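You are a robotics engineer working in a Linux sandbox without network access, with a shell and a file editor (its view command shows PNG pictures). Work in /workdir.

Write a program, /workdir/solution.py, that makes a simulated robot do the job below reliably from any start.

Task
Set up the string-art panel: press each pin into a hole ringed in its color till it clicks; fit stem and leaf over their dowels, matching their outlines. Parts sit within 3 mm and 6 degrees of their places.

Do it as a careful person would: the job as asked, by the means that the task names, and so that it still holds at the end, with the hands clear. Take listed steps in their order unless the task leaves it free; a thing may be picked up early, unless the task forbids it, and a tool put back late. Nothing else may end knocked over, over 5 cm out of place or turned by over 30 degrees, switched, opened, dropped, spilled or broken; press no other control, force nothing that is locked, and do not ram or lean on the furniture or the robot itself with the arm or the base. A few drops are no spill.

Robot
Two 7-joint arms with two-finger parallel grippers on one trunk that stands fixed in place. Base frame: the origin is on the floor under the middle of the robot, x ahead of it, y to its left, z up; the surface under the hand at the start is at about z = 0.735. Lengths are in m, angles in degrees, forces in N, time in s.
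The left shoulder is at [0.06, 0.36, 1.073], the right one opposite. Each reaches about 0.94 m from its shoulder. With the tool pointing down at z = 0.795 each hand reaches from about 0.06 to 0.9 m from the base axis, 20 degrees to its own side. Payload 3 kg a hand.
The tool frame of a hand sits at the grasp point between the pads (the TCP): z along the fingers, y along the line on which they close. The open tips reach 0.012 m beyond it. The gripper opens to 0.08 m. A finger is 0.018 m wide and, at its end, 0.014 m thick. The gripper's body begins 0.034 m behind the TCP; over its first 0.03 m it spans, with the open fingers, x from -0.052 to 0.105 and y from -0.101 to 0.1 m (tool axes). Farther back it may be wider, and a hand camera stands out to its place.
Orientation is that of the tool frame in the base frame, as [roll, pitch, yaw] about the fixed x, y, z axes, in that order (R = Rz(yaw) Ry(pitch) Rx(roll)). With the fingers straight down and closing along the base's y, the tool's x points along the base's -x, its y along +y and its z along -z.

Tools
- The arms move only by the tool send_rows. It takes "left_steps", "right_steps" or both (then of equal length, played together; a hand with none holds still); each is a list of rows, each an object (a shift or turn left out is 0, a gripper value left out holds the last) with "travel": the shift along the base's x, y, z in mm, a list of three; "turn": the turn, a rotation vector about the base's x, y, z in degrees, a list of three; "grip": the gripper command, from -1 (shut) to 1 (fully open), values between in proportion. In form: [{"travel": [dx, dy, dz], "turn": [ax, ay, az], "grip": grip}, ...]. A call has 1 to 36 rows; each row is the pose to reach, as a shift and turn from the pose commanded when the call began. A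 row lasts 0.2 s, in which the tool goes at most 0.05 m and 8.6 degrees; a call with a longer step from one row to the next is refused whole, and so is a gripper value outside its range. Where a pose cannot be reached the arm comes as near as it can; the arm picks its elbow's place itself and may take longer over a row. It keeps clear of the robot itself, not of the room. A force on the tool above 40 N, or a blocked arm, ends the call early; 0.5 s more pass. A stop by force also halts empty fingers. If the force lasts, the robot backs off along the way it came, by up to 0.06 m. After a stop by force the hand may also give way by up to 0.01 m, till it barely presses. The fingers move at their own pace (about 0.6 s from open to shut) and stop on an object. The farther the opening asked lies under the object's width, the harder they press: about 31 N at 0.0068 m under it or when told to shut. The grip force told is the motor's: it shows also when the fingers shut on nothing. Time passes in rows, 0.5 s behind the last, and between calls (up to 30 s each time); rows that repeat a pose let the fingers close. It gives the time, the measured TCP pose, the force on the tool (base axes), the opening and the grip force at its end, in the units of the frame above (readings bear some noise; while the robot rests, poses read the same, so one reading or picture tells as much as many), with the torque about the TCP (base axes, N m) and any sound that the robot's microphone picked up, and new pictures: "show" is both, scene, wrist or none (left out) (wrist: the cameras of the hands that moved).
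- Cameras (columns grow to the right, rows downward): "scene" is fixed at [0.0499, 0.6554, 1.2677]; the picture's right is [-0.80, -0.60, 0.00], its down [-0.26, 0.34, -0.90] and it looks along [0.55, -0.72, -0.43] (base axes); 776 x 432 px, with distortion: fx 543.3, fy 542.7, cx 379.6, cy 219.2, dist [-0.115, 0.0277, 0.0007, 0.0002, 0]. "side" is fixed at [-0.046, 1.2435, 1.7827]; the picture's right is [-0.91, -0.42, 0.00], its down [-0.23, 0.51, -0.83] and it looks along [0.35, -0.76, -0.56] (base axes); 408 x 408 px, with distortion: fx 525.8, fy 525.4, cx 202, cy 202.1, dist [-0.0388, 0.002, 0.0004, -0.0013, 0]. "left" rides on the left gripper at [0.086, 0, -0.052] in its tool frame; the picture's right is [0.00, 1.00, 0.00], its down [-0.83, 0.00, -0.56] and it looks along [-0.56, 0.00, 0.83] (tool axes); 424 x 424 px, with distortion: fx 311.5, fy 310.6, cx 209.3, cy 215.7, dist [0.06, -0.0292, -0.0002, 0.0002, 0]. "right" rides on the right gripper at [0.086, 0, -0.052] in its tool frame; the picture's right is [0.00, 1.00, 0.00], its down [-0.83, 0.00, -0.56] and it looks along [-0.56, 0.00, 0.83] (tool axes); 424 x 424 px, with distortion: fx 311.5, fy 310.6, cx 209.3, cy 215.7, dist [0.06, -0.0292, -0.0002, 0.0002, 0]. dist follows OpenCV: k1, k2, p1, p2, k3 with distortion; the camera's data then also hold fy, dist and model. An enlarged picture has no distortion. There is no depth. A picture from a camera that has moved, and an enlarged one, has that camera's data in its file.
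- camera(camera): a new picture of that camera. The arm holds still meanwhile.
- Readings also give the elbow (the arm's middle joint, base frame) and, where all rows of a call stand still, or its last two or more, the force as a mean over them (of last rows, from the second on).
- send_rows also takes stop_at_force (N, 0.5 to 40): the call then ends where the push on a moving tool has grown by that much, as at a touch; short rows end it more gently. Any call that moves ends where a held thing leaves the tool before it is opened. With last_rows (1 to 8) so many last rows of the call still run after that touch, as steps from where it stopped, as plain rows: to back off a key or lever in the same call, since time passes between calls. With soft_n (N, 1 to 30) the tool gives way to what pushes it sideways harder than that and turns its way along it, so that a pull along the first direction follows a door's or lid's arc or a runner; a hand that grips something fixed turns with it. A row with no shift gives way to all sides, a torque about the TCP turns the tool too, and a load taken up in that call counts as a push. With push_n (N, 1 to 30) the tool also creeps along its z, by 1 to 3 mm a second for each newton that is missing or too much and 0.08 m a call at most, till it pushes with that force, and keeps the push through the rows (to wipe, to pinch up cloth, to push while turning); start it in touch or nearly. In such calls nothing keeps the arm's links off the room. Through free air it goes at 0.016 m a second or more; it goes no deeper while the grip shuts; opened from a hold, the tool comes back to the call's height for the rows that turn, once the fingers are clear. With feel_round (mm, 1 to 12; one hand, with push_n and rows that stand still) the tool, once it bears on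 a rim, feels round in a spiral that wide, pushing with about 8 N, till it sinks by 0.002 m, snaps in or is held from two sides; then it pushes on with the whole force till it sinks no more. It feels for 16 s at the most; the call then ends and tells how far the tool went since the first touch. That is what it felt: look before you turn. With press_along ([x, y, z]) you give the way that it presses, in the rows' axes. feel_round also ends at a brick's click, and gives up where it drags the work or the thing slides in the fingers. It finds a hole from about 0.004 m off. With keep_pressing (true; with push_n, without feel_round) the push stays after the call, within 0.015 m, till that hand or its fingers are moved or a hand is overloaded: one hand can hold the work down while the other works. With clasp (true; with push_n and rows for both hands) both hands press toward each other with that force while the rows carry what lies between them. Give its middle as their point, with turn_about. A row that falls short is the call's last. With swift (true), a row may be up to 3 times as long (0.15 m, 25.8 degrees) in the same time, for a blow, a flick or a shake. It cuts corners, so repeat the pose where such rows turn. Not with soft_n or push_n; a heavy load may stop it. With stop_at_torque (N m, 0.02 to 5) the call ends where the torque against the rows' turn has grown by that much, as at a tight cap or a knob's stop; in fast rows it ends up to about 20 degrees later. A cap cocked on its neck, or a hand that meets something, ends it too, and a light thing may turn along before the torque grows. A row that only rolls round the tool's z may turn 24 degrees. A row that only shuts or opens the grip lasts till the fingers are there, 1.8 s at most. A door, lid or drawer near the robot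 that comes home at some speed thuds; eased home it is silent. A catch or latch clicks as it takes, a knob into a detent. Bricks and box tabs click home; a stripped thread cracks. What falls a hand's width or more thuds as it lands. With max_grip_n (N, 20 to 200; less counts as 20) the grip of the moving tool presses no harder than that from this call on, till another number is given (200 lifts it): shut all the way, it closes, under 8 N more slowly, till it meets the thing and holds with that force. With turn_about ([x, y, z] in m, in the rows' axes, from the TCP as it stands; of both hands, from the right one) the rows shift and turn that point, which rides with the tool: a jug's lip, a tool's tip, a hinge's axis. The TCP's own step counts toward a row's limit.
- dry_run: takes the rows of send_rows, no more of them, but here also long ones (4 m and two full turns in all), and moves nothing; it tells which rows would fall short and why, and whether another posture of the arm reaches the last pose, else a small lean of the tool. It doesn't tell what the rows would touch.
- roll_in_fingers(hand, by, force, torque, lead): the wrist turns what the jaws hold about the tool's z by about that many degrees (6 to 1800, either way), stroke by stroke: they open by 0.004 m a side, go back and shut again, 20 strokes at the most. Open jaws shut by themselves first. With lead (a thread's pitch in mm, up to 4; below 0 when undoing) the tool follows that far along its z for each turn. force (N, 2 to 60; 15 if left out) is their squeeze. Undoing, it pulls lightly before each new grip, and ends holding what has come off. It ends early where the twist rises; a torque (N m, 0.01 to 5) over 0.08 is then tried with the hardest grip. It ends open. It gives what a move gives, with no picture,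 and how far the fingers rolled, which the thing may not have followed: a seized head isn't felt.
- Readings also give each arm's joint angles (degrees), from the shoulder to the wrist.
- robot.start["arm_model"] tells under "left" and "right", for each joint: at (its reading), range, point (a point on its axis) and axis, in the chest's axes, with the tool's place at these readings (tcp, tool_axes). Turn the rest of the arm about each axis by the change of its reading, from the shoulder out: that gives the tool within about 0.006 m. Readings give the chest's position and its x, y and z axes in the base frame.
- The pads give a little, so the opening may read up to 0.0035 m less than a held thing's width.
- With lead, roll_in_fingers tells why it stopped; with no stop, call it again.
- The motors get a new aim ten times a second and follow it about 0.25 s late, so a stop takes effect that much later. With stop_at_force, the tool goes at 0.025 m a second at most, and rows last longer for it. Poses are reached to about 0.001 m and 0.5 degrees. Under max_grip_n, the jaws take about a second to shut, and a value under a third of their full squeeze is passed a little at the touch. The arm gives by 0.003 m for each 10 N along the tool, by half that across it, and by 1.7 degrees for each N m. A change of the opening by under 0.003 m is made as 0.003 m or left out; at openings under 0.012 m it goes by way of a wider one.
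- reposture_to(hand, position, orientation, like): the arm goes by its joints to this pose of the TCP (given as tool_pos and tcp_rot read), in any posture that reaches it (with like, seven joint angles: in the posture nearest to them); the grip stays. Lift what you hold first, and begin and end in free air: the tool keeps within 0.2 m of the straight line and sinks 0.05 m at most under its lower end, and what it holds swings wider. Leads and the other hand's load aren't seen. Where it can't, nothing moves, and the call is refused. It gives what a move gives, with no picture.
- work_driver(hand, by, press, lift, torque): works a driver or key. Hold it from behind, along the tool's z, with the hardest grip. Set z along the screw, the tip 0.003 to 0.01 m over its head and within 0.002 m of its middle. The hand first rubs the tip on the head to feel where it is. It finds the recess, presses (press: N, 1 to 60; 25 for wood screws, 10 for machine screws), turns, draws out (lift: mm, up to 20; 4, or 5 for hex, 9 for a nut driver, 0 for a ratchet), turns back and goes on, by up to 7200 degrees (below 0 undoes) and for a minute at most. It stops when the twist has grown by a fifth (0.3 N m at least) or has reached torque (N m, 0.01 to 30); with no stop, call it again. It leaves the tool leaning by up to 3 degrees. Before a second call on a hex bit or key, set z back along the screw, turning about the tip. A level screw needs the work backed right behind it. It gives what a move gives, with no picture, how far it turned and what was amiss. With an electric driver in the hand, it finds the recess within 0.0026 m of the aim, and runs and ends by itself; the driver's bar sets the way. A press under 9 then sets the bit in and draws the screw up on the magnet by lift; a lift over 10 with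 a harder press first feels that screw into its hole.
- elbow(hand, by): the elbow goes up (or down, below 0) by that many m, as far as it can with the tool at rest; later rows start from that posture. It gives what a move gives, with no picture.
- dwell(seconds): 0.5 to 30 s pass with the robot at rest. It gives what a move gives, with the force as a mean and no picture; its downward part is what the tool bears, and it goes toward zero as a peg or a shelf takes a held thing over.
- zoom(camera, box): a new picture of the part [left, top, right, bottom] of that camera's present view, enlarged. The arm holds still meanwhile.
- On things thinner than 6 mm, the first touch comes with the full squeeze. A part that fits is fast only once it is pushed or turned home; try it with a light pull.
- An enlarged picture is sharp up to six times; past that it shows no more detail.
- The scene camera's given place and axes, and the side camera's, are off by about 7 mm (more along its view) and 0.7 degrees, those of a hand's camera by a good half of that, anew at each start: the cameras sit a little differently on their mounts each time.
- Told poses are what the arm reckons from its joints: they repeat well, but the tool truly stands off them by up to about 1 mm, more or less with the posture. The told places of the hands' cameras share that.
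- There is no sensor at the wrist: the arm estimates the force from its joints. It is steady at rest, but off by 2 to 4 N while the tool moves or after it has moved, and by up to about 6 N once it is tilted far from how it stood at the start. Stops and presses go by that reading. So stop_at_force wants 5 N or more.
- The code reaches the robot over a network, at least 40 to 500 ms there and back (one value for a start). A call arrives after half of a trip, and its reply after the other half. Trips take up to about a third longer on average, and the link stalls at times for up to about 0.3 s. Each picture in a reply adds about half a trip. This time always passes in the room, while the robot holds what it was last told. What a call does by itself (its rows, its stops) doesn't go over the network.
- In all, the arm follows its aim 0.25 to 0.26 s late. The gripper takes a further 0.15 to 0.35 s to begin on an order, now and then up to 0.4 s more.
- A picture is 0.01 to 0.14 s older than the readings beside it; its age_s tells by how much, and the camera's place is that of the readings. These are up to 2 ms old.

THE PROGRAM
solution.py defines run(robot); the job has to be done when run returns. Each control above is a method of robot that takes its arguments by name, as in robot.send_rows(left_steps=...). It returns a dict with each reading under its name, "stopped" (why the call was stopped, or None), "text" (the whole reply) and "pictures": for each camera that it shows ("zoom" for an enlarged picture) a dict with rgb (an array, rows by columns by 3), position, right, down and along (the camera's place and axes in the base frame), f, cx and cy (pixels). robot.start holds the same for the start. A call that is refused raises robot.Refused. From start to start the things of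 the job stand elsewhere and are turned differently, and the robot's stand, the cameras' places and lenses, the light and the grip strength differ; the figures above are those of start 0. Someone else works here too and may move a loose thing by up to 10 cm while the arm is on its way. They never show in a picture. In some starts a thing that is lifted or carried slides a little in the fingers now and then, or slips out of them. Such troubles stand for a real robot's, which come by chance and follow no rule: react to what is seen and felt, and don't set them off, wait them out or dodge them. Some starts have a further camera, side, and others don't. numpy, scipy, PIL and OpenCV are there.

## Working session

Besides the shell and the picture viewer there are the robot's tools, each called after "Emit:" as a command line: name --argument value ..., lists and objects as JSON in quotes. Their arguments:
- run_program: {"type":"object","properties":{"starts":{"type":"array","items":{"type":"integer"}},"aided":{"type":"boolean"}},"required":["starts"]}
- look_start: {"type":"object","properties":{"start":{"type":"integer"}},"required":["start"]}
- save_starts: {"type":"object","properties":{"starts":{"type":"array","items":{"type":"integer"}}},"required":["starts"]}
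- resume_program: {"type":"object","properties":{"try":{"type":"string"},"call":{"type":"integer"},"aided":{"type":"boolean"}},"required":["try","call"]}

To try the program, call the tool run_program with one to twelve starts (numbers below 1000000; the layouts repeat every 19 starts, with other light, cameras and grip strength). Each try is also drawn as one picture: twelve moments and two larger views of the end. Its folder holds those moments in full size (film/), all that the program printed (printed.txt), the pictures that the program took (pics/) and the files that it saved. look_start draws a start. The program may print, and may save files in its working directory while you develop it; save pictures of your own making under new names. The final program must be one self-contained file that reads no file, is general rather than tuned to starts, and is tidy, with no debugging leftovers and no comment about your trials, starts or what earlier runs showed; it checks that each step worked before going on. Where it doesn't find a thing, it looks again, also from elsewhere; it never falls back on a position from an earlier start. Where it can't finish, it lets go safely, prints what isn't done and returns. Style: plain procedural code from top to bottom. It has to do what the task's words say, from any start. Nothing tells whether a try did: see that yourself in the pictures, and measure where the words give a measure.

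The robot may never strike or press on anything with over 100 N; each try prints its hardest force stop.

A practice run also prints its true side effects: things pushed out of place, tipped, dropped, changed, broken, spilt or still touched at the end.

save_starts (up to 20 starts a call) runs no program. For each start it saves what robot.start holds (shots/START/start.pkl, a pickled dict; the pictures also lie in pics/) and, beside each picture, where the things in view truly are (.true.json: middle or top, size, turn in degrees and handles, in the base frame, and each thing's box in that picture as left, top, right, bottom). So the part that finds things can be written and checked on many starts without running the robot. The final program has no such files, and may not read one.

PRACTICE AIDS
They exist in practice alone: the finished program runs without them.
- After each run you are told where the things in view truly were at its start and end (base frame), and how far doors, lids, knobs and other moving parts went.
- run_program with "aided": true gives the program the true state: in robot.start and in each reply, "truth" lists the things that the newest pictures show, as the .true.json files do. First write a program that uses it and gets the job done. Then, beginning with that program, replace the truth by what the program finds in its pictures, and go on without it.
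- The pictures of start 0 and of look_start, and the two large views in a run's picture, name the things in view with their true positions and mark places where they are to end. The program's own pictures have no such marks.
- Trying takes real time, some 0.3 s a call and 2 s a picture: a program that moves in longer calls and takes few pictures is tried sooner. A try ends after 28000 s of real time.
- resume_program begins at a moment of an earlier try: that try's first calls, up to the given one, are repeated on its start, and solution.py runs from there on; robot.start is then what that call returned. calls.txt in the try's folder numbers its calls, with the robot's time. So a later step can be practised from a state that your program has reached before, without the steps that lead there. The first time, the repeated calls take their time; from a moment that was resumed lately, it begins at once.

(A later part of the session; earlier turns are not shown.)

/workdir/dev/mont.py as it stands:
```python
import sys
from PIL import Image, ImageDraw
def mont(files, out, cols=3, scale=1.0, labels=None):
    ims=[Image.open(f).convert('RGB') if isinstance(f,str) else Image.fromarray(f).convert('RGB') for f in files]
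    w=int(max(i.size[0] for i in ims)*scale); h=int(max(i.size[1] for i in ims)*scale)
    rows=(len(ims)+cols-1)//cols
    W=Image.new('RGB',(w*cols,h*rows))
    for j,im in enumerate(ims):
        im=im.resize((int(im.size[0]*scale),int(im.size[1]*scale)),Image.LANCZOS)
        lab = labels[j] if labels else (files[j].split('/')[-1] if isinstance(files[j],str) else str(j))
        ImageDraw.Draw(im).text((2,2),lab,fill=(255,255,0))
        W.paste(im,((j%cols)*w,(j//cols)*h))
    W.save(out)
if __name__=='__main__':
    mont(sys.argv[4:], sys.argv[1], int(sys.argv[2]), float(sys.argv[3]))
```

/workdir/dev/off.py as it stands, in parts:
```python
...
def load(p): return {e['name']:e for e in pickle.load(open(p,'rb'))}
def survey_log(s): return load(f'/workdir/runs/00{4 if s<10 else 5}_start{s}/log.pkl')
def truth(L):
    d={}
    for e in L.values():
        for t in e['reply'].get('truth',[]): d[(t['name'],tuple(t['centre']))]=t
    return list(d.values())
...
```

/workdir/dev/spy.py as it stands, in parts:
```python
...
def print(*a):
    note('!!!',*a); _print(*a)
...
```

```bash
cd /workdir && cat dev/build.sh dev/spy.py dev/off.py dev/n.sh dev/show.py; ls dev runs | head -120
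```

```text
#!/bin/bash
# build.sh [dev|final] [extra files]
cd /workdir; mode=$1; shift
cat src/*.py "$@" > solution.py
[ "$mode" = dev ] && cat dev/spy.py >> solution.py
python3 -c "import ast;ast.parse(open('solution.py').read())"
# ---- development wrapper (never part of the final program)
import pickle, time, traceback
DEVLOG = []
def note(*a):
    with open('notes.txt','a') as f: _print(*a, file=f)
class Spy:
    def __init__(s, robot): s.robot=robot; s.start=robot.start; s.Refused=robot.Refused; s.n=0
    def __getattr__(s, name):
        def call(**kw):
            r=getattr(s.robot,name)(**kw); s.n+=1
            who='/'.join(f.name for f in traceback.extract_stack()[:-1] if f.name in globals() and f.name not in ('send','run','dev_run','move','go'))
            if name=='send_rows':
                for h in ('left','right'):
                    if h+'_steps' in kw:
                        extra={k:v for k,v in r.items() if not k.startswith(('left','right','chest')) and k not in ('text','clock','pictures','truth') and v is not None}
                        note(s.n,r['clock'],who,h[0].upper(),len(kw[h+'_steps']),r[h+'_tool_pos'],hand_angles(turn('xyz',r[h+'_tcp_rot']),0).round(1).tolist(),'F',r[h+'_wrist_force'],'w',r[h+'_width'],r[h+'_gripper_force'],'q',[round(q) for q in r[h+'_joint angles']],extra or '')
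            elif name=='zoom':
                DEVLOG.append(dict(n=s.n,who=who,hand=kw['camera'],pic=r['pictures']['zoom'],truth=r.get('truth'),world=pickle.dumps({k:(v if k!='reply' else {a:b for a,b in v.items() if a!='pictures'}) for k,v in world.items() if k not in ('bare','sounds')})))
                note(s.n,who,'zoom',kw['camera'],kw['box'])
            else: note(s.n,who,name,r['text'][:200].replace('\n',' | '))
            return r
        return call
_fit_part=fit_part
def fit_part(views,guess,spread,reach=2*MM):
    p=_fit_part(views,guess,spread,reach)
    if DEVLOG: DEVLOG[-1].setdefault('fits',[]).append((guess,spread,p))
    if 'survey' not in [f.name for f in traceback.extract_stack()] and 'take_stock' not in [f.name for f in traceback.extract_stack()]: note('   fit',p['kind'],(p['at']*1000).round(1).tolist(),'ax',p['axes'][:,0 if p['kind'] in OUTLINES else 2].round(3).tolist(),'d',((p['at']-guess['at'])*1000).round(1).tolist(),'m %.2f'%p['match'])
    return p
_print=print
def print(*a):
    note('!!!',*a); _print(*a)
dev_run=run
def run(robot):
    t=time.time()
    try: dev_run(Spy(robot))
    finally:
        pickle.dump(DEVLOG,open('log.pkl','wb')); note('real time',time.time()-t)
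# offline harness: loads src parts into one namespace + survey logs
import glob, pickle, time, os, sys
for _f in sorted(glob.glob('/workdir/src/*.py')): exec(compile(open(_f).read(), _f, 'exec'))
from mont import mont
np.set_printoptions(precision=4, suppress=True, linewidth=200)
def load(p): return {e['name']:e for e in pickle.load(open(p,'rb'))}
def survey_log(s): return load(f'/workdir/runs/00{4 if s<10 else 5}_start{s}/log.pkl')
def truth(L):
    d={}
    for e in L.values():
        for t in e['reply'].get('truth',[]): d[(t['name'],tuple(t['centre']))]=t
    return list(d.values())
def reset(L):
    world.clear(); world.update(table=0.735, mount_error={h:np.zeros(6) for h in ('left','right')}, mount={})
    for h in ('left','right'):
        e=L[f'cal_{h}_0']; t=np.array(e['read'][h+'_tool_pos']); R=turn('xyz',e['read'][h+'_tcp_rot'])
        v=make_view(h,e['pic'],0.08); world['mount'][h]=(R.T@(v['eye']-t), R.T@v['axes'])
def V(L,name):
    h=name.split('_')[1]; return make_view(h,L[name]['pic'],L[name]['read'][h+'_width'])
def SV(L,suffix=('',)): return [V(L,f'sv_{h}_{k}{x}') for h in ('left','right') for k in range(4) for x in suffix]
def setup(s):
    L=survey_log(s); reset(L); c=pickle.load(open(f'/workdir/dev/cal{s}.pkl','rb'))
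    world['mount_error']=c['err']; world['panel']=c['pose']; return L
def runlog(r): return pickle.load(open(f'/workdir/runs/{r}/log.pkl','rb'))
def restore(e):
    world.clear(); world.update(pickle.loads(e['world'])); return make_view(e['hand'],e['pic'],opening(e['hand']))
def overlay(v,parts,k=1):
    im=cv2.resize(v['rgb'].astype(np.uint8),None,fx=k,fy=k,interpolation=cv2.INTER_CUBIC)
    for p,c in zip(parts,[(0,255,0),(255,0,255),(0,255,255)]*50):
        for u in project(v,contour(p,v['eye'])[0]): cv2.circle(im,tuple(np.round((u+.5)*k-.5).astype(int).tolist()),0 if k<2 else 1,c,-1)
    return im
#!/bin/bash
# n.sh run from to : compact notes between line numbers
sed -n "$2,$3p" /workdir/runs/$1/notes.txt | sed "s/place_all\///; s/handle\///; s/'hardest press of base, trunk or arm so far': '[0-9]* N',\? \?//; s/'stops so far': [0-9]*//; s/ q \[[-0-9, ]*\]//; s/{}//; s/stopped in row/row/; s/the force on the tool changed by as much as you asked to stop at/force/" | cut -c1-${4:-170}
# show.py run pattern|n,n,n [cols scale max]
from off import *
L=runlog(sys.argv[1]); pat=sys.argv[2]
E=[e for e in L if (str(e['n']) in pat.split(',') if pat[0].isdigit() else pat in e['who'])]
cols,scale,mx=(int(sys.argv[3]),float(sys.argv[4]),int(sys.argv[5])) if len(sys.argv)>3 else (4,1,8)
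ims=[]
for e in E[:mx]:
    v=restore(e); f=e.get('fits',[])
    if f and np.linalg.norm(f[0][2]['at'])<0.2: v=in_tool(v)
    ims.append(overlay(v,[x[2] for x in sorted(f,key=lambda x:-x[2]['match'])[:1]]))
mont(ims,'/tmp/a.png',cols,scale,[str(e['n']) for e in E])
dev:
base0.py
build.sh
cal0.pkl
cal1.pkl
cal10.pkl
cal11.pkl
cal12.pkl
cal13.pkl
cal14.pkl
cal15.pkl
cal16.pkl
cal17.pkl
cal18.pkl
cal2.pkl
cal3.pkl
cal4.pkl
cal5.pkl
cal6.pkl
cal7.pkl
cal8.pkl
cal9.pkl
mont.py
n.sh
off.py
show.py
spy.py
t1.py
t10.py
t2.py
t3.py
t4.py
t5.py
t6.py
t7.py
t8.py
t9.py
util.py
x1.py
x2.py

runs:
002_start0
003_start0
004_start0
004_start1
004_start2
004_start3
004_start4
004_start5
004_start6
004_start7
004_start8
004_start9
005_start10
005_start11
005_start12
005_start13
005_start14
005_start15
005_start16
005_start17
005_start18
006_start0
007_start0
008_start13
008_start5
009_start13
010_start13
```

View /workdir/runs/010_start13/film.png

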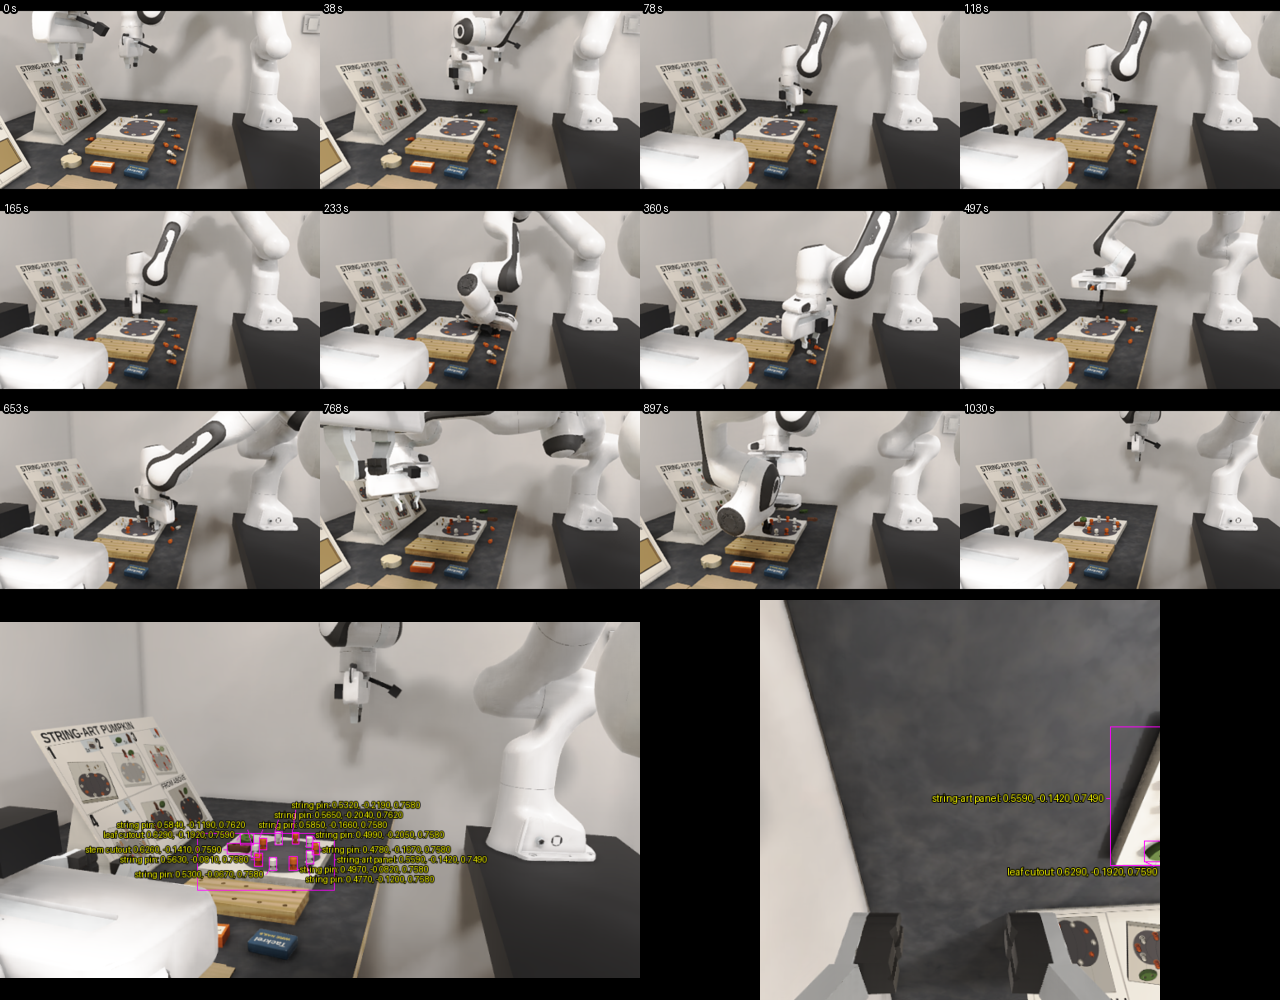

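View /workdir/start0/pics/000_side.png

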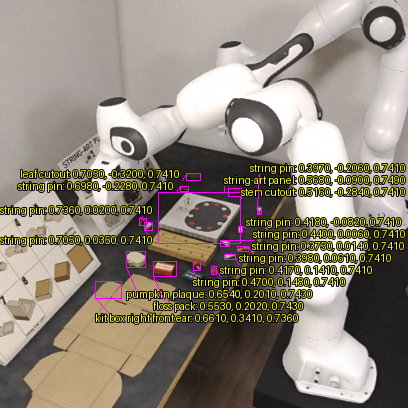

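View /workdir/start0/pics/000_scene.png

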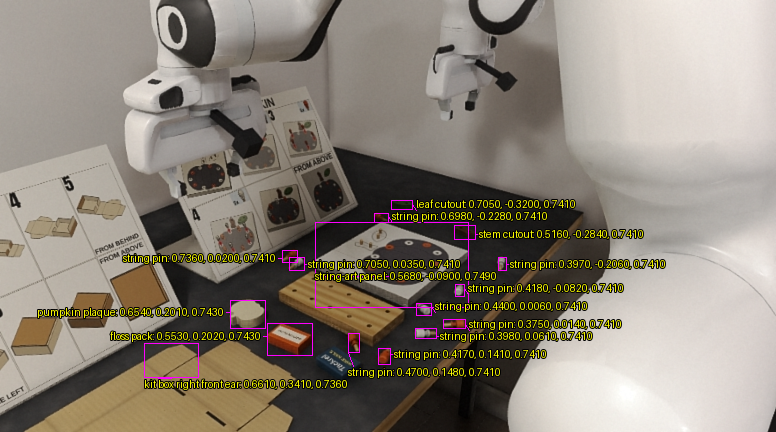

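```bash
cd /workdir && grep -n " R " runs/010_start13/notes.txt | sed "s/place_all\///; s/handle\///; s/'hardest press of base, trunk or arm so far': '[0-9]* N',\? \?//; s/'stops so far': [0-9]*//; s/ F \[[-0-9., ]*\] w [0-9.]* [0-9.]*//; s/{}//" | grep -v "press_home\|set_opening" | cut -c1-190 | sed -n 1,140p
```

```text
2:2 2.2 get_ready/rise R 3 [0.6163, -0.2673, 1.0403] [0.0, 0.0, -0.0] q [6, 4, 4, 118, 0, 58, 10] 
5:5 8.6 get_ready/survey R 7 [0.46, -0.3296, 1.0303] [0.0, 34.0, -0.1] q [2, -1, 1, 124, 2, 91, 3] 
7:7 11.0 get_ready/survey R 8 [0.6603, -0.3296, 1.0298] [0.0, 15.2, 0.1] q [2, 20, 0, 95, 0, 80, 3] 
9:9 13.2 get_ready/survey R 7 [0.6599, -0.1549, 1.0301] [0.0, 15.2, 0.1] q [13, 26, 6, 86, 2, 82, 18] 
11:11 15.5 get_ready/survey R 8 [0.4595, -0.1547, 1.0306] [-0.1, 33.9, 0.2] q [13, 5, 9, 117, 11, 90, 19] 
13:13 18.5 get_ready/survey/travel R 11 [0.4497, -0.4505, 1.0406] [0.3, -0.2, 0.0] q [-3, -24, -10, 148, -5, 56, -10] 
23:23 32.8 get_ready/calibrate/make_way/travel R 3 [0.4496, -0.4697, 1.0001] [0.3, -0.1, -0.0] q [-4, -20, -12, 151, -5, 49, -12] 
33:33 51.9 get_ready/calibrate/travel R 13 [0.5672, -0.1393, 0.9265] [-0.1, 20.1, -0.1] q [14, 21, 8, 110, 5, 68, 19] 
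35:35 54.6 get_ready/calibrate/travel R 10 [0.5358, -0.1023, 0.8997] [-50.0, 0.0, -0.0] q [26, 14, 2, 129, -1, 38, 79] 
37:37 57.0 get_ready/calibrate/travel R 8 [0.5466, -0.14, 0.8584] [-0.1, 0.2, -0.0] q [17, 18, 7, 131, -4, 32, 27] 
39:39 60.2 get_ready/calibrate/travel R 12 [0.5599, -0.1621, 0.9054] [70.1, 10.1, -0.1] q [9, 16, 15, 124, -15, 49, -36] 
41:41 72.4 inspect/hover/travel R 7 [0.6039, -0.2981, 0.8988] [40.0, 23.8, -0.2] q [5, 24, 6, 110, -15, 68, -21] 
45:44 76.3 pick/travel R 5 [0.5533, -0.3416, 0.8252] [37.8, -0.2, 0.0] q [-6, 18, 7, 138, -5, 24, -32] 
46:45 77.5 pick/travel R 3 [0.553, -0.3419, 0.7789] [37.8, -0.2, 0.0] q [-4, 25, 5, 137, -7, 18, -31] 
49:47 79.9 pick R 3 [0.5536, -0.3418, 0.7485] [37.8, -0.2, 0.0] q [-4, 30, 4, 135, -8, 15, -30] 
51:49 83.3 pick/rise R 7 [0.553, -0.3414, 0.8256] [37.8, -0.2, 0.0] q [-6, 18, 7, 138, -5, 24, -32] 
54:51 86.5 regrasp/travel R 12 [0.5382, -0.0489, 0.9296] [90.1, -5.0, -0.1] q [5, 15, 27, 124, -4, 40, -55] 
62:58 98.2 regrasp R 11 [0.5379, -0.0544, 0.9255] [90.0, -82.5, 0.1] q [-40, 40, 57, 129, 81, 50, -152] 
66:62 108.4 insert_pin/over_the_panel/hover/travel R 19 [0.596, -0.0908, 0.9609] [60.0, 24.0, -0.0] q [17, 29, 16, 94, -19, 81, -21] 
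68:64 110.7 insert_pin/travel R 7 [0.573, -0.2013, 0.8256] [49.9, -0.2, -0.3] q [2, 23, 14, 130, -11, 28, -25] 
69:65 111.7 insert_pin/travel R 2 [0.573, -0.2011, 0.8041] [49.9, -0.1, -0.3] q [3, 26, 13, 129, -12, 26, -24] 
74:68 113.1 insert_pin R 2 [0.5699, -0.2048, 0.7896] [49.9, 1.2, 0.4] q [5, 28, 11, 129, -14, 25, -22] 
85:78 125.6 insert_pin/over_the_panel/hover/travel/rise R 3 [0.5694, -0.2042, 0.825] [49.8, 1.2, 0.3] q [3, 23, 13, 130, -12, 29, -24] 
86:79 127.6 insert_pin/over_the_panel/hover/travel R 7 [0.5966, -0.0907, 0.9603] [59.9, 24.0, -0.1] q [17, 29, 16, 93, -18, 81, -21] 
88:81 129.7 insert_pin/travel R 6 [0.5908, -0.1198, 0.8255] [49.9, 0.9, 0.3] q [10, 29, 14, 119, -14, 34, -16] 
89:82 130.7 insert_pin/travel R 2 [0.5911, -0.1196, 0.8077] [49.9, 1.0, 0.3] q [10, 31, 14, 119, -15, 32, -15] 
95:85 132.1 insert_pin R 2 [0.5908, -0.1191, 0.7829] [49.8, -5.3, 0.6] q [9, 34, 14, 122, -15, 21, -16] 
98:87 134.8 insert_pin/over_the_panel/hover/travel/rise R 3 [0.5916, -0.119, 0.8252] [49.8, -5.2, 0.6] q [7, 28, 16, 123, -13, 25, -17] 
99:88 136.6 insert_pin/over_the_panel/hover/travel R 6 [0.5965, -0.09, 0.961] [60.0, 23.9, -0.2] q [17, 29, 16, 93, -19, 81, -21] 
101:90 139.1 insert_pin/travel R 8 [0.505, -0.2039, 0.8256] [50.1, -5.1, 0.6] q [1, 15, 16, 146, -7, 15, -27] 
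102:91 140.1 insert_pin/travel R 2 [0.505, -0.2037, 0.8008] [50.1, -5.1, 0.6] q [3, 20, 13, 145, -10, 12, -25] 
106:94 141.5 insert_pin R 2 [0.5062, -0.2021, 0.7812] [50.2, -4.0, 0.4] q [6, 23, 11, 143, -12, 11, -23] 
114:102 151.4 insert_pin R 2 [0.5062, -0.2022, 0.7972] [50.2, -3.9, 0.4] q [4, 20, 13, 144, -11, 13, -24] 
117:104 154.0 inspect/hover/travel/rise R 2 [0.5063, -0.2021, 0.8255] [50.2, -3.9, 0.4] q [2, 16, 16, 144, -8, 17, -26] 
118:105 156.2 inspect/hover/travel R 8 [0.6616, -0.259, 0.8982] [40.1, 23.9, -0.1] q [7, 35, 7, 93, -15, 75, -20] 
123:108 160.2 pick/travel R 7 [0.6086, -0.2997, 0.825] [19.5, 0.2, 0.2] q [0, 24, 6, 126, -6, 29, -9] 
124:109 161.5 pick/travel R 3 [0.6083, -0.299, 0.7779] [19.6, 0.2, 0.2] q [1, 31, 5, 125, -7, 24, -8] 
127:111 163.8 pick R 3 [0.6083, -0.2993, 0.7488] [19.5, 0.2, 0.2] q [1, 35, 4, 124, -7, 22, -8] 
129:113 167.3 pick/rise R 7 [0.6078, -0.2988, 0.8256] [19.5, 0.2, 0.2] q [0, 24, 6, 127, -6, 30, -9] 
132:115 170.2 regrasp/travel R 11 [0.5379, -0.0488, 0.931] [89.7, -5.0, -0.0] q [4, 15, 29, 124, -5, 40, -54] 
139:121 180.8 regrasp R 12 [0.5382, -0.0521, 0.9255] [90.0, -86.5, 0.0] q [-48, 53, 66, 129, 72, 42, -152] 
143:125 190.9 insert_pin/over_the_panel/hover/travel R 19 [0.5969, -0.0905, 0.9608] [60.1, 24.1, -0.0] q [15, 29, 18, 93, -20, 82, -20] 
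145:127 193.3 insert_pin/travel R 7 [0.5715, -0.2028, 0.8249] [49.9, -0.4, -0.0] q [0, 23, 16, 130, -13, 28, -24] 
146:128 194.3 insert_pin/travel R 2 [0.5719, -0.2027, 0.8033] [49.9, -0.3, -0.0] q [1, 26, 15, 129, -15, 26, -23] 
150:131 195.7 insert_pin R 2 [0.5711, -0.2025, 0.7861] [49.9, -1.5, 0.8] q [2, 28, 13, 130, -16, 22, -21] 
158:139 206.3 insert_pin R 2 [0.571, -0.2024, 0.8007] [49.9, -1.5, 0.8] q [1, 26, 14, 130, -15, 23, -22] 
161:141 208.8 inspect/hover/travel/rise R 2 [0.5705, -0.202, 0.8253] [49.9, -1.4, 0.8] q [0, 23, 16, 131, -14, 26, -23] 
162:142 210.6 inspect/hover/travel R 6 [0.4638, -0.1403, 0.899] [40.0, 23.9, 0.3] q [11, 14, 19, 127, -9, 64, -3] 
169:145 214.5 pick/travel R 7 [0.4319, -0.174, 0.8249] [17.4, -0.1, -0.0] q [10, 9, 15, 153, -8, 18, 15] 
170:146 215.7 pick/travel R 3 [0.4311, -0.1741, 0.778] [17.5, 0.0, -0.0] q [14, 18, 9, 151, -15, 11, 20] 
173:148 218.0 pick R 3 [0.4313, -0.1737, 0.7482] [17.5, -0.1, -0.0] q [18, 24, 5, 149, -18, 7, 23] 
175:150 221.4 pick/rise R 7 [0.4312, -0.1733, 0.8253] [17.5, -0.1, -0.0] q [10, 9, 15, 153, -8, 18, 15] 
178:152 226.3 regrasp/travel R 21 [0.5055, -0.0806, 0.9012] [71.8, -61.9, 0.2] q [-45, 52, 52, 143, -63, -26, -19] {'stopped': 'stopped in row 17 (right hand): the arm was blocked (forearm o
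180:153 229.9 recover/put_down/travel R 15 [0.4092, -0.1809, 0.8249] [71.8, 45.2, 0.1] q [-14, 35, 52, 128, -47, 83, 1] 
181:154 231.1 recover/put_down/travel R 3 [0.409, -0.1816, 0.7823] [71.8, 45.1, 0.1] q [-11, 42, 48, 126, -51, 81, 4] 
182:155 233.2 recover/put_down R 3 [0.4092, -0.1816, 0.7521] [71.7, 45.1, 0.1] q [-9, 46, 44, 125, -54, 80, 6] 
184:157 236.0 recover/rise R 4 [0.409, -0.1818, 0.8246] [71.8, 45.0, 0.1] q [-14, 36, 52, 128, -47, 83, 1] 
185:158 239.5 inspect/hover/travel R 8 [0.4647, -0.0041, 0.8989] [39.9, 24.0, 0.1] q [-8, 40, 56, 107, -29, 77, 22] 
190:161 244.5 pick/travel R 14 [0.4165, -0.0326, 0.8255] [119.5, 0.0, -0.0] q [-28, 42, 65, 135, -62, 44, -35] 
191:162 245.7 pick/travel R 3 [0.4156, -0.032, 0.7779] [119.6, 0.0, -0.0] q [-21, 46, 57, 133, -69, 40, -31] 
194:164 248.0 pick R 3 [0.4159, -0.0312, 0.7479] [119.5, 0.0, -0.0] q [-18, 50, 52, 131, -73, 39, -29] 
196:166 251.4 pick/rise R 7 [0.4154, -0.0317, 0.8246] [119.5, 0.0, -0.0] q [-27, 42, 65, 135, -62, 43, -35] 
199:168 254.6 regrasp/travel R 16 [0.4673, -0.0402, 0.8685] [107.4, -35.3, 0.2] q [-48, 58, 71, 137, -43, 27, -56] {'stopped': 'stopped in row 8 (right hand): the arm was blocked (forearm on
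201:169 257.6 recover/put_down/travel R 12 [0.4094, -0.1807, 0.8245] [107.2, 45.1, -0.1] q [-11, 26, 52, 140, -66, 73, -15] 
202:170 258.8 recover/put_down/travel R 3 [0.4086, -0.1812, 0.7816] [107.2, 45.0, -0.1] q [-7, 34, 46, 138, -71, 73, -10] 
203:171 261.0 recover/put_down R 3 [0.4084, -0.1793, 0.7535] [107.3, 44.7, -0.1] q [-5, 39, 44, 136, -75, 73, -7] {'stopped': "stopped in row 3 (right hand): the force on the tool changed by
205:173 263.8 recover/rise R 4 [0.4085, -0.1799, 0.825] [107.4, 44.7, -0.1] q [-11, 26, 52, 141, -65, 72, -15] 
206:174 268.4 inspect/hover/travel R 13 [0.5587, -0.0657, 0.8618] [23.6, 34.6, -0.2] q [-2, 50, 42, 86, -23, 90, 21] 
207:175 271.6 inspect/hover/travel R 13 [0.7088, 0.0494, 0.8988] [-60.1, 24.2, 0.1] q [8, 58, 32, 65, -3, 64, 88] 
214:178 276.3 pick/travel R 12 [0.6913, 0.0979, 0.8258] [-10.6, -11.8, 0.2] q [23, 59, 22, 69, -36, 51, 66] 
215:179 277.6 pick/travel R 3 [0.6916, 0.0977, 0.7798] [-10.6, -12.0, 0.1] q [24, 64, 20, 67, -37, 48, 67] 
218:181 279.9 pick R 3 [0.6916, 0.0969, 0.7505] [-10.6, -12.0, 0.1] q [25, 67, 19, 65, -37, 46, 67] 
220:183 283.3 pick/rise R 7 [0.6916, 0.0972, 0.8254] [-10.6, -12.0, 0.1] q [23, 58, 21, 70, -35, 50, 66] 
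221:184 286.9 relocate/put_down/travel R 15 [0.4092, -0.1816, 0.8249] [-10.5, -0.1, 0.1] q [-13, 8, 36, 157, -17, 17, 50] 
222:185 288.1 relocate/put_down/travel R 3 [0.4091, -0.181, 0.7792] [-10.5, -0.1, -0.0] q [-4, 19, 23, 153, -38, 12, 66] 
223:186 289.9 relocate/put_down R 3 [0.4094, -0.1811, 0.7608] [-10.5, -0.1, 0.1] q [0, 22, 18, 152, -43, 10, 70] {'stopped': "stopped in row 2 (right hand): the force on the tool changed by 
225:188 292.7 relocate/rise R 4 [0.4095, -0.1814, 0.8245] [-10.5, -0.1, 0.1] q [-16, 9, 38, 157, -19, 17, 52] 
226:189 296.9 inspect/hover/travel R 11 [0.4429, -0.084, 0.8986] [39.8, 24.0, -0.0] q [-13, 23, 51, 123, -19, 68, 11] 
230:192 301.3 pick/travel R 11 [0.3889, -0.1178, 0.8249] [-13.9, 0.3, -0.0] q [-6, 11, 38, 154, -20, 19, 65] 
231:193 302.6 pick/travel R 3 [0.3887, -0.1179, 0.778] [-13.9, 0.0, -0.0] q [3, 21, 25, 150, -38, 14, 78] 
234:195 304.9 pick R 3 [0.3873, -0.1181, 0.748] [-13.9, 0.1, -0.1] q [10, 26, 17, 148, -45, 10, 84] 
236:197 308.3 pick/rise R 7 [0.3873, -0.1186, 0.8248] [-13.9, 0.1, -0.0] q [-7, 11, 38, 154, -21, 19, 66] 
239:199 312.2 regrasp/travel R 15 [0.5372, -0.0514, 0.9304] [89.6, -4.8, -0.1] q [-27, 27, 61, 123, -28, 44, -39] 
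247:206 323.3 regrasp R 13 [0.5361, -0.0518, 0.928] [90.3, -47.3, -0.0] q [-52, 53, 74, 136, -14, 15, -68] {'stopped': 'stopped in row 8 (right hand): the arm was blocked; the commanded pose
251:209 332.5 recover/put_down/make_way/travel R 19 [0.4498, -0.4699, 1.0004] [-0.1, -0.1, 0.1] q [-144, 30, 128, 149, -30, 54, 7] 
258:216 353.3 inspect/hover/travel R 19 [0.43, 0.0604, 0.8982] [40.1, 23.8, 0.3] q [-97, -35, 139, 103, 23, 76, -8] 
262:219 359.0 pick/travel R 18 [0.396, 0.0177, 0.8251] [149.8, -0.3, 0.1] q [-94, -24, 146, 135, 29, 28, -122] 
263:220 360.2 pick/travel R 3 [0.3953, 0.0172, 0.7778] [149.7, -0.3, 0.1] q [-94, -32, 147, 132, 42, 26, -131] 
266:222 362.6 pick R 3 [0.3958, 0.0178, 0.7484] [149.7, -0.3, 0.1] q [-92, -38, 147, 129, 51, 26, -137] 
268:224 365.8 pick/rise R 7 [0.3953, 0.0174, 0.8251] [149.7, -0.3, 0.1] q [-83, -28, 135, 134, 40, 32, -129] 
271:226 368.6 regrasp/travel R 10 [0.5362, -0.0532, 0.9315] [90.3, -5.4, 0.3] q [-86, -28, 115, 123, 42, 49, -86] 
278:232 379.0 regrasp R 12 [0.5361, -0.0558, 0.9263] [89.9, -86.2, 0.2] q [-128, -31, 140, 130, 111, 96, -151] 
282:236 389.0 insert_pin/over_the_panel/hover/travel R 19 [0.5948, -0.0912, 0.9603] [60.1, 23.9, -0.0] q [-100, -48, 116, 94, 26, 83, -50] 
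284:238 391.1 insert_pin/travel R 6 [0.5907, -0.1182, 0.8252] [49.9, -0.2, 0.9] q [-102, -46, 126, 116, 53, 46, -58] 
285:239 392.1 insert_pin/travel R 2 [0.5908, -0.1182, 0.803] [49.9, -0.2, 0.9] q [-104, -48, 128, 116, 55, 44, -60] 
289:242 393.5 insert_pin R 2 [0.5902, -0.1192, 0.7851] [49.9, -2.2, 0.8] q [-106, -49, 131, 116, 59, 41, -63] 
297:250 403.6 insert_pin R 2 [0.5895, -0.1189, 0.8011] [50.0, -2.2, 0.8] q [-104, -47, 129, 117, 58, 42, -62] 
300:252 406.1 inspect/hover/travel/rise R 2 [0.5888, -0.119, 0.8249] [49.9, -2.2, 0.8] q [-103, -44, 127, 118, 54, 43, -60] 
301:253 408.5 inspect/hover/travel R 9 [0.4148, 0.0176, 0.8983] [39.8, 23.9, 0.1] q [-78, -41, 117, 112, 36, 79, -19] 
305:256 413.2 pick/travel R 11 [0.3824, -0.0224, 0.8255] [-12.1, -0.1, 0.1] q [-60, -43, 112, 138, 65, 44, 15] 
306:257 414.4 pick/travel R 3 [0.3821, -0.0225, 0.7783] [-12.0, -0.1, 0.1] q [-66, -47, 121, 136, 72, 42, 11] 
309:259 416.8 pick R 3 [0.3821, -0.0223, 0.7481] [-12.0, -0.0, 0.1] q [-70, -51, 126, 134, 77, 40, 8] 
311:261 420.2 pick/rise R 7 [0.3818, -0.0224, 0.8253] [-12.0, -0.0, 0.1] q [-59, -43, 112, 138, 65, 44, 15] 
314:263 423.6 regrasp/travel R 13 [0.4584, -0.0386, 0.8752] [39.0, -42.4, 0.1] q [-57, -47, 107, 142, 135, 31, -96] 
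315:264 426.8 regrasp/travel R 13 [0.5353, -0.0559, 0.9241] [89.8, -85.2, 0.1] q [-102, -55, 112, 133, 132, 118, -139] 
322:270 436.8 regrasp R 11 [0.5355, -0.0491, 0.9304] [89.8, -5.7, 0.1] q [-75, -81, 86, 119, 85, 90, -103] 
326:274 444.8 insert_pin/over_the_panel/hover/travel R 9 [0.5939, -0.0923, 0.9611] [60.2, 24.0, 0.2] q [-94, -82, 86, 90, 60, 104, -68] 
328:276 447.4 insert_pin/travel R 8 [0.5371, -0.2173, 0.8253] [49.9, 0.0, 0.1] q [-83, -81, 98, 130, 88, 78, -82] 
329:277 448.6 insert_pin/travel R 2 [0.5375, -0.2169, 0.8041] [50.0, 0.0, 0.1] q [-84, -82, 101, 130, 91, 76, -83] 
333:280 449.9 insert_pin R 2 [0.5366, -0.2172, 0.7886] [49.9, -4.1, 0.8] q [-83, -81, 104, 132, 97, 73, -85] 
341:288 459.9 insert_pin R 2 [0.5362, -0.2178, 0.8039] [50.0, -4.1, 0.5] q [-83, -81, 101, 132, 95, 75, -85] 
344:290 462.0 inspect/hover/travel/rise R 2 [0.5358, -0.218, 0.8256] [50.0, -4.1, 0.5] q [-82, -80, 99, 133, 92, 76, -85] 
345:291 465.2 inspect/hover/travel R 13 [0.4264, 0.1061, 0.8987] [40.3, 23.9, 0.1] q [-76, -77, 96, 90, 66, 106, -25] 
349:294 470.2 pick/travel R 13 [0.3739, 0.0733, 0.8256] [-27.4, -0.2, 0.1] q [-50, -82, 98, 123, 88, 79, 35] 
350:295 471.4 pick/travel R 3 [0.3734, 0.0729, 0.7785] [-27.3, -0.1, 0.1] q [-52, -83, 104, 122, 91, 74, 34] 
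353:297 473.8 pick R 3 [0.3736, 0.073, 0.7489] [-27.3, -0.2, 0.1] q [-54, -82, 108, 120, 93, 70, 34] 
355:299 477.2 pick/rise R 7 [0.3736, 0.0729, 0.8255] [-27.3, -0.2, 0.1] q [-51, -78, 100, 124, 85, 75, 35] 
358:301 481.4 regrasp/travel R 17 [0.5348, -0.0494, 0.9311] [89.9, -5.0, 0.1] q [-74, -66, 92, 119, 74, 78, -101] 
365:307 491.6 regrasp R 12 [0.5343, -0.0527, 0.9262] [89.8, -85.7, 0.2] q [-109, -44, 120, 132, 122, 109, -145] 
369:311 501.6 insert_pin/over_the_panel/hover/travel R 19 [0.5934, -0.0918, 0.9612] [60.1, 24.1, 0.2] q [-93, -70, 95, 92, 49, 96, -64] 
371:313 504.0 insert_pin/travel R 7 [0.5898, -0.1662, 0.8253] [50.0, -0.2, -0.0] q [-91, -71, 104, 118, 79, 69, -74] 
372:314 505.0 insert_pin/travel R 2 [0.5902, -0.1656, 0.8031] [50.0, -0.2, -0.1] q [-92, -72, 107, 117, 81, 67, -75] 
376:317 506.4 insert_pin R 2 [0.5888, -0.1661, 0.7869] [50.0, -1.5, 0.3] q [-92, -73, 109, 118, 84, 65, -76] 
384:325 516.5 insert_pin R 3 [0.5887, -0.166, 0.8027] [50.0, -1.5, 0.3] q [-91, -72, 107, 118, 83, 66, -76] 
387:327 518.4 inspect/hover/travel/rise R 2 [0.5885, -0.1655, 0.8252] [50.0, -1.6, 0.3] q [-90, -71, 105, 119, 81, 68, -75] 
388:328 521.2 inspect/hover/travel R 11 [0.673, 0.0486, 0.8985] [100.2, 24.1, -0.0] q [-107, -80, 104, 58, 50, 88, -82] 
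393:331 527.3 pick/travel R 17 [0.6739, -0.0066, 0.8259] [0.3, 0.1, 0.2] q [-103, -79, 106, 82, 77, 76, -2] 
394:332 528.5 pick/travel R 3 [0.6739, -0.0062, 0.7787] [0.4, -0.3, 0.1] q [-104, -83, 109, 81, 79, 72, -2] 
397:334 530.8 pick R 3 [0.6741, -0.0066, 0.7487] [0.4, -0.3, 0.1] q [-105, -85, 111, 79, 80, 70, -2] 
399:336 534.1 pick/rise R 7 [0.6735, -0.0064, 0.8253] [0.4, -0.3, 0.2] q [-103, -79, 107, 83, 76, 75, -2] 
402:338 537.5 regrasp/travel R 13 [0.5348, -0.0489, 0.9301] [90.1, -5.3, 0.2] q [-75, -59, 96, 120, 70, 72, -100] 
409:344 547.9 regrasp R 12 [0.535, -0.0533, 0.9257] [89.9, -85.2, 0.1] q [-112, -40, 123, 132, 120, 106, -146] 
413:348 557.7 insert_pin/over_the_panel/hover/travel R 19 [0.5932, -0.0931, 0.9607] [59.9, 24.1, -0.0] q [-94, -66, 99, 92, 44, 93, -61] 
415:350 559.8 insert_pin/travel R 6 [0.5703, -0.0809, 0.8253] [50.0, 0.2, 0.2] q [-86, -67, 108, 114, 75, 66, -63] 
416:351 560.8 insert_pin/travel R 2 [0.5704, -0.0806, 0.8033] [50.0, -0.1, 0.4] q [-87, -69, 110, 114, 77, 64, -64] 
420:354 562.1 insert_pin R 2 [0.5677, -0.0805, 0.7869] [50.0, -1.1, 0.6] q [-87, -69, 112, 114, 79, 61, -65] 
428:362 572.2 insert_pin R 2 [0.5684, -0.0803, 0.8026] [50.0, -1.1, 0.6] q [-86, -68, 110, 115, 78, 62, -64] 
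431:364 574.0 inspect/hover/travel/rise R 2 [0.5682, -0.0798, 0.8253] [50.0, -1.1, 0.6] q [-85, -66, 108, 116, 75, 63, -64] 
432:365 576.0 inspect/hover/travel R 7 [0.4403, -0.1412, 0.9123] [40.2, 23.8, 0.3] q [-69, -63, 93, 127, 50, 87, -49] 
438:368 581.8 pick/travel R 17 [0.3987, -0.1735, 0.8256] [136.7, -0.1, 0.3] q [-62, -42, 104, 152, 72, 43, -157] 
```

```bash
cd /workdir && python3 -c "
import pickle,glob
f=sorted(glob.glob('shots/*/start.pkl'))
print(f)
s=pickle.load(open(f[0],'rb'))
print(s.keys())
import pprint; pprint.pprint(s['arm_model'],width=200)
"
```

```text
['shots/0/start.pkl', 'shots/1/start.pkl', 'shots/10/start.pkl', 'shots/11/start.pkl', 'shots/12/start.pkl', 'shots/13/start.pkl', 'shots/14/start.pkl', 'shots/15/start.pkl', 'shots/16/start.pkl', 'shots/17/start.pkl', 'shots/18/start.pkl', 'shots/2/start.pkl', 'shots/3/start.pkl', 'shots/4/start.pkl', 'shots/5/start.pkl', 'shots/6/start.pkl', 'shots/7/start.pkl', 'shots/8/start.pkl', 'shots/9/start.pkl']
dict_keys(['stopped', 'text', 'clock', 'left_tool_pos', 'left_tcp_rot', 'left_wrist_force', 'left_torque', 'left_width', 'left_gripper_force', 'left_joint angles', 'left_elbow', 'right_tool_pos', 'right_tcp_rot', 'right_wrist_force', 'right_torque', 'right_width', 'right_gripper_force', 'right_joint angles', 'right_elbow', 'chest position', 'chest axes', 'pictures', 'arm_model'])
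{'left': {'at': [7.03, 13.87, 4.58, 112.11, -1.38, 54.06, 12.25],
          'axis': [[0.0, 0.0, -1.0], [0.1223, 0.9925, 0.0], [-0.238, 0.0293, -0.9708], [0.1988, 0.9799, -0.0191], [-0.7913, 0.172, 0.5868], [0.2127, 0.9771, 0.0004], [-0.0002, -0.0003, 1.0]],
          'point': [[0.06, 0.36, 0.0], [0.06, 0.36, 0.0], [0.1352, 0.3507, 0.3068], [0.2136, 0.3344, 0.2871], [0.5652, 0.26, 0.1285], [0.5652, 0.26, 0.1285], [0.6512, 0.2413, 0.0215]],
          'range': [[-164.0, 164.0], [-99.0, 99.0], [-164.0, 164.0], [6.0, 174.0], [-164.0, 164.0], [-33.0, 179.0], [-209.0, 119.0]],
          'slides': [False, False, False, False, False, False, False],
          'tcp': [0.6512, 0.2414, -0.0785],
          'tool_axes': [[-1.0, 0.0006, -0.0002], [0.0006, 1.0, 0.0003], [0.0002, 0.0003, -1.0]]},
 'right': {'at': [5.66, -4.08, 4.31, 133.78, 0.39, 50.25, 9.76],
           'axis': [[0.0, 0.0, 1.0], [-0.0986, 0.9951, 0.0], [-0.0708, -0.007, 0.9975], [-0.173, 0.9849, -0.0053], [0.7582, 0.1297, -0.639], [-0.1687, 0.9857, -0.0001], [0.0006, 0.0, -1.0]],
           'point': [[0.06, -0.36, 0.0], [0.06, -0.36, 0.0], [0.0376, -0.3622, 0.3152], [0.1187, -0.3479, 0.321], [0.4617, -0.2887, 0.1391], [0.4617, -0.2887, 0.1391], [0.5485, -0.2738, 0.0322]],
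           'range': [[-164.0, 164.0], [-99.0, 99.0], [-164.0, 164.0], [6.0, 174.0], [-164.0, 164.0], [-33.0, 179.0], [-209.0, 119.0]],
           'slides': [False, False, False, False, False, False, False],
           'tcp': [0.5486, -0.2738, -0.0678],
           'tool_axes': [[-1.0, 0.0008, -0.0006], [0.0008, 1.0, 0.0], [0.0006, 0.0, -1.0]]}}
```

```bash
cd /workdir/dev && cat > t11.py <<'EOF'
from off import *
for s in range(19):
    L=survey_log(s); T=truth(L)
    d={}
    for t in T: d.setdefault(t['name'],[]).append(t)
    if s==0: print(list(d))
    P=np.array([t['centre'] for n in ('string pin','leaf cutout','stem cutout') for t in d[n]])
    f=lambda n:(np.round(d[n][0]['centre'][:2],3).tolist(), d[n][0].get('turn') or d[n][0].get('yaw')) if n in d else None
    pins=np.array([t['centre'] for t in d['string pin']])
    print(s,'panel',f('string-art panel'),'leaf',f('leaf cutout'),'stem',f('stem cutout'),'pins y',pins[:,1].min().round(2),pins[:,1].max().round(2),'x',pins[:,0].min().round(2),pins[:,0].max().round(2))
EOF
python3 t11.py
```

```text
['string-art panel', 'stem cutout', 'leaf cutout', 'string pin', 'pin holder', 'nail tin', 'floss pack', 'leaflet', 'pumpkin plaque', 'kit box left side', 'kit box left front ear']
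0 panel ([0.568, -0.09], -90.0) leaf ([0.705, -0.32], 12.0) stem ([0.516, -0.284], 75.0) pins y -0.23 0.15 x 0.38 0.74
1 panel ([0.509, -0.081], -93.0) leaf ([0.542, -0.272], -55.0) stem ([0.346, -0.195], 136.0) pins y -0.26 0.21 x 0.31 0.67
2 panel ([0.618, -0.14], -90.0) leaf ([0.714, -0.345], -10.0) stem ([0.513, -0.291], -116.0) pins y -0.24 0.15 x 0.44 0.76
3 panel ([0.562, -0.224], -89.0) leaf ([0.707, -0.074], 81.0) stem ([0.55, -0.427], 46.0) pins y -0.3 0.08 x 0.38 0.75
4 panel ([0.568, -0.09], -90.0) leaf ([0.665, -0.29], 157.0) stem ([0.412, -0.092], -53.0) pins y -0.16 0.16 x 0.39 0.72
5 panel ([0.574, -0.131], -90.0) leaf ([0.418, -0.291], 66.0) stem ([0.637, -0.318], -97.0) pins y -0.28 0.1 x 0.38 0.72
6 panel ([0.508, -0.1], -93.0) leaf ([0.532, -0.282], -23.0) stem ([0.356, -0.273], -88.0) pins y -0.28 0.16 x 0.33 0.67
7 panel ([0.468, -0.09], -90.0) leaf ([0.376, -0.303], 53.0) stem ([0.501, -0.314], 5.0) pins y -0.25 0.15 x 0.29 0.61
8 panel ([0.568, -0.09], -90.0) leaf ([0.498, -0.298], 34.0) stem ([0.673, -0.275], -137.0) pins y -0.24 0.15 x 0.38 0.76
9 panel ([0.568, -0.09], -90.0) leaf ([0.413, -0.339], 27.0) stem ([0.467, -0.264], 84.0) pins y -0.18 0.15 x 0.39 0.71
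10 panel ([0.668, -0.14], -90.0) leaf ([0.644, -0.319], 129.0) stem ([0.73, -0.313], -31.0) pins y -0.3 0.08 x 0.48 0.82
11 panel ([0.689, -0.127], -99.0) leaf ([0.775, -0.319], -85.0) stem ([0.711, -0.322], -58.0) pins y -0.11 0.16 x 0.49 0.83
12 panel ([0.567, -0.178], -1.0) leaf ([0.535, -0.376], -22.0) stem ([0.375, -0.404], -177.0) pins y -0.33 0.01 x 0.33 0.68
13 panel ([0.568, -0.14], -90.0) leaf ([0.506, -0.422], -131.0) stem ([0.442, -0.308], 95.0) pins y -0.34 0.1 x 0.37 0.68
14 panel ([0.668, -0.09], -90.0) leaf ([0.799, -0.372], -108.0) stem ([0.758, -0.275], 101.0) pins y -0.24 0.15 x 0.5 0.83
15 panel ([0.454, -0.106], -87.0) leaf ([0.636, -0.241], 3.0) stem ([0.487, -0.324], 119.0) pins y -0.16 0.16 x 0.35 0.68
16 panel ([0.568, -0.09], -90.0) leaf ([0.467, -0.346], -105.0) stem ([0.492, -0.256], 119.0) pins y -0.32 0.15 x 0.39 0.74
17 panel ([0.668, -0.09], -90.0) leaf ([0.753, -0.275], 178.0) stem ([0.586, -0.395], -1.0) pins y -0.24 0.13 x 0.49 0.82
18 panel ([0.677, -0.174], -93.0) leaf ([0.687, -0.416], -2.0) stem ([0.494, -0.254], 23.0) pins y -0.1 0.1 x 0.5 0.82
```

```bash
cd /workdir/dev && cat > t12.py <<'EOF'
# overhead of the table plane from the scene camera, to see the table's right edge
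import pickle, numpy as np, cv2
from mont import mont
ims=[]
for s in range(19):
    st=pickle.load(open(f'/workdir/shots/{s}/start.pkl','rb')); p=st['pictures']['right']
    xs=np.arange(1.1,0.1,-0.004); ys=np.arange(0.0,-0.9,-0.004)
    X,Y=np.meshgrid(xs,ys,indexing='ij'); G=np.dstack([X,Y,np.full_like(X,0.735)])
    out=[]
    for c in ('scene',):
        p=st['pictures'][c]
        R=np.column_stack([p['right'],p['down'],p['along']]); l=(G-np.array(p['position']))@R
        u=l[...,:2]/l[...,2:]; r2=(u**2).sum(-1,keepdims=True); k=p['dist']; u=u*(1+k[0]*r2+k[1]*r2**2)
        px=(u*p['f']+[p['cx'],p['cy']]).astype(np.float32)
        im=cv2.remap(p['rgb'],px[...,0],px[...,1],cv2.INTER_LINEAR)
        for y in (-0.5,-0.6,-0.7,-0.8): im[::4,int(-y/0.004)]=(0,255,0)
        ims.append(im)
mont(ims,'/tmp/a.png',7,1,[str(i) for i in range(19)])
EOF
python3 t12.py
```

```text
(no output)
```

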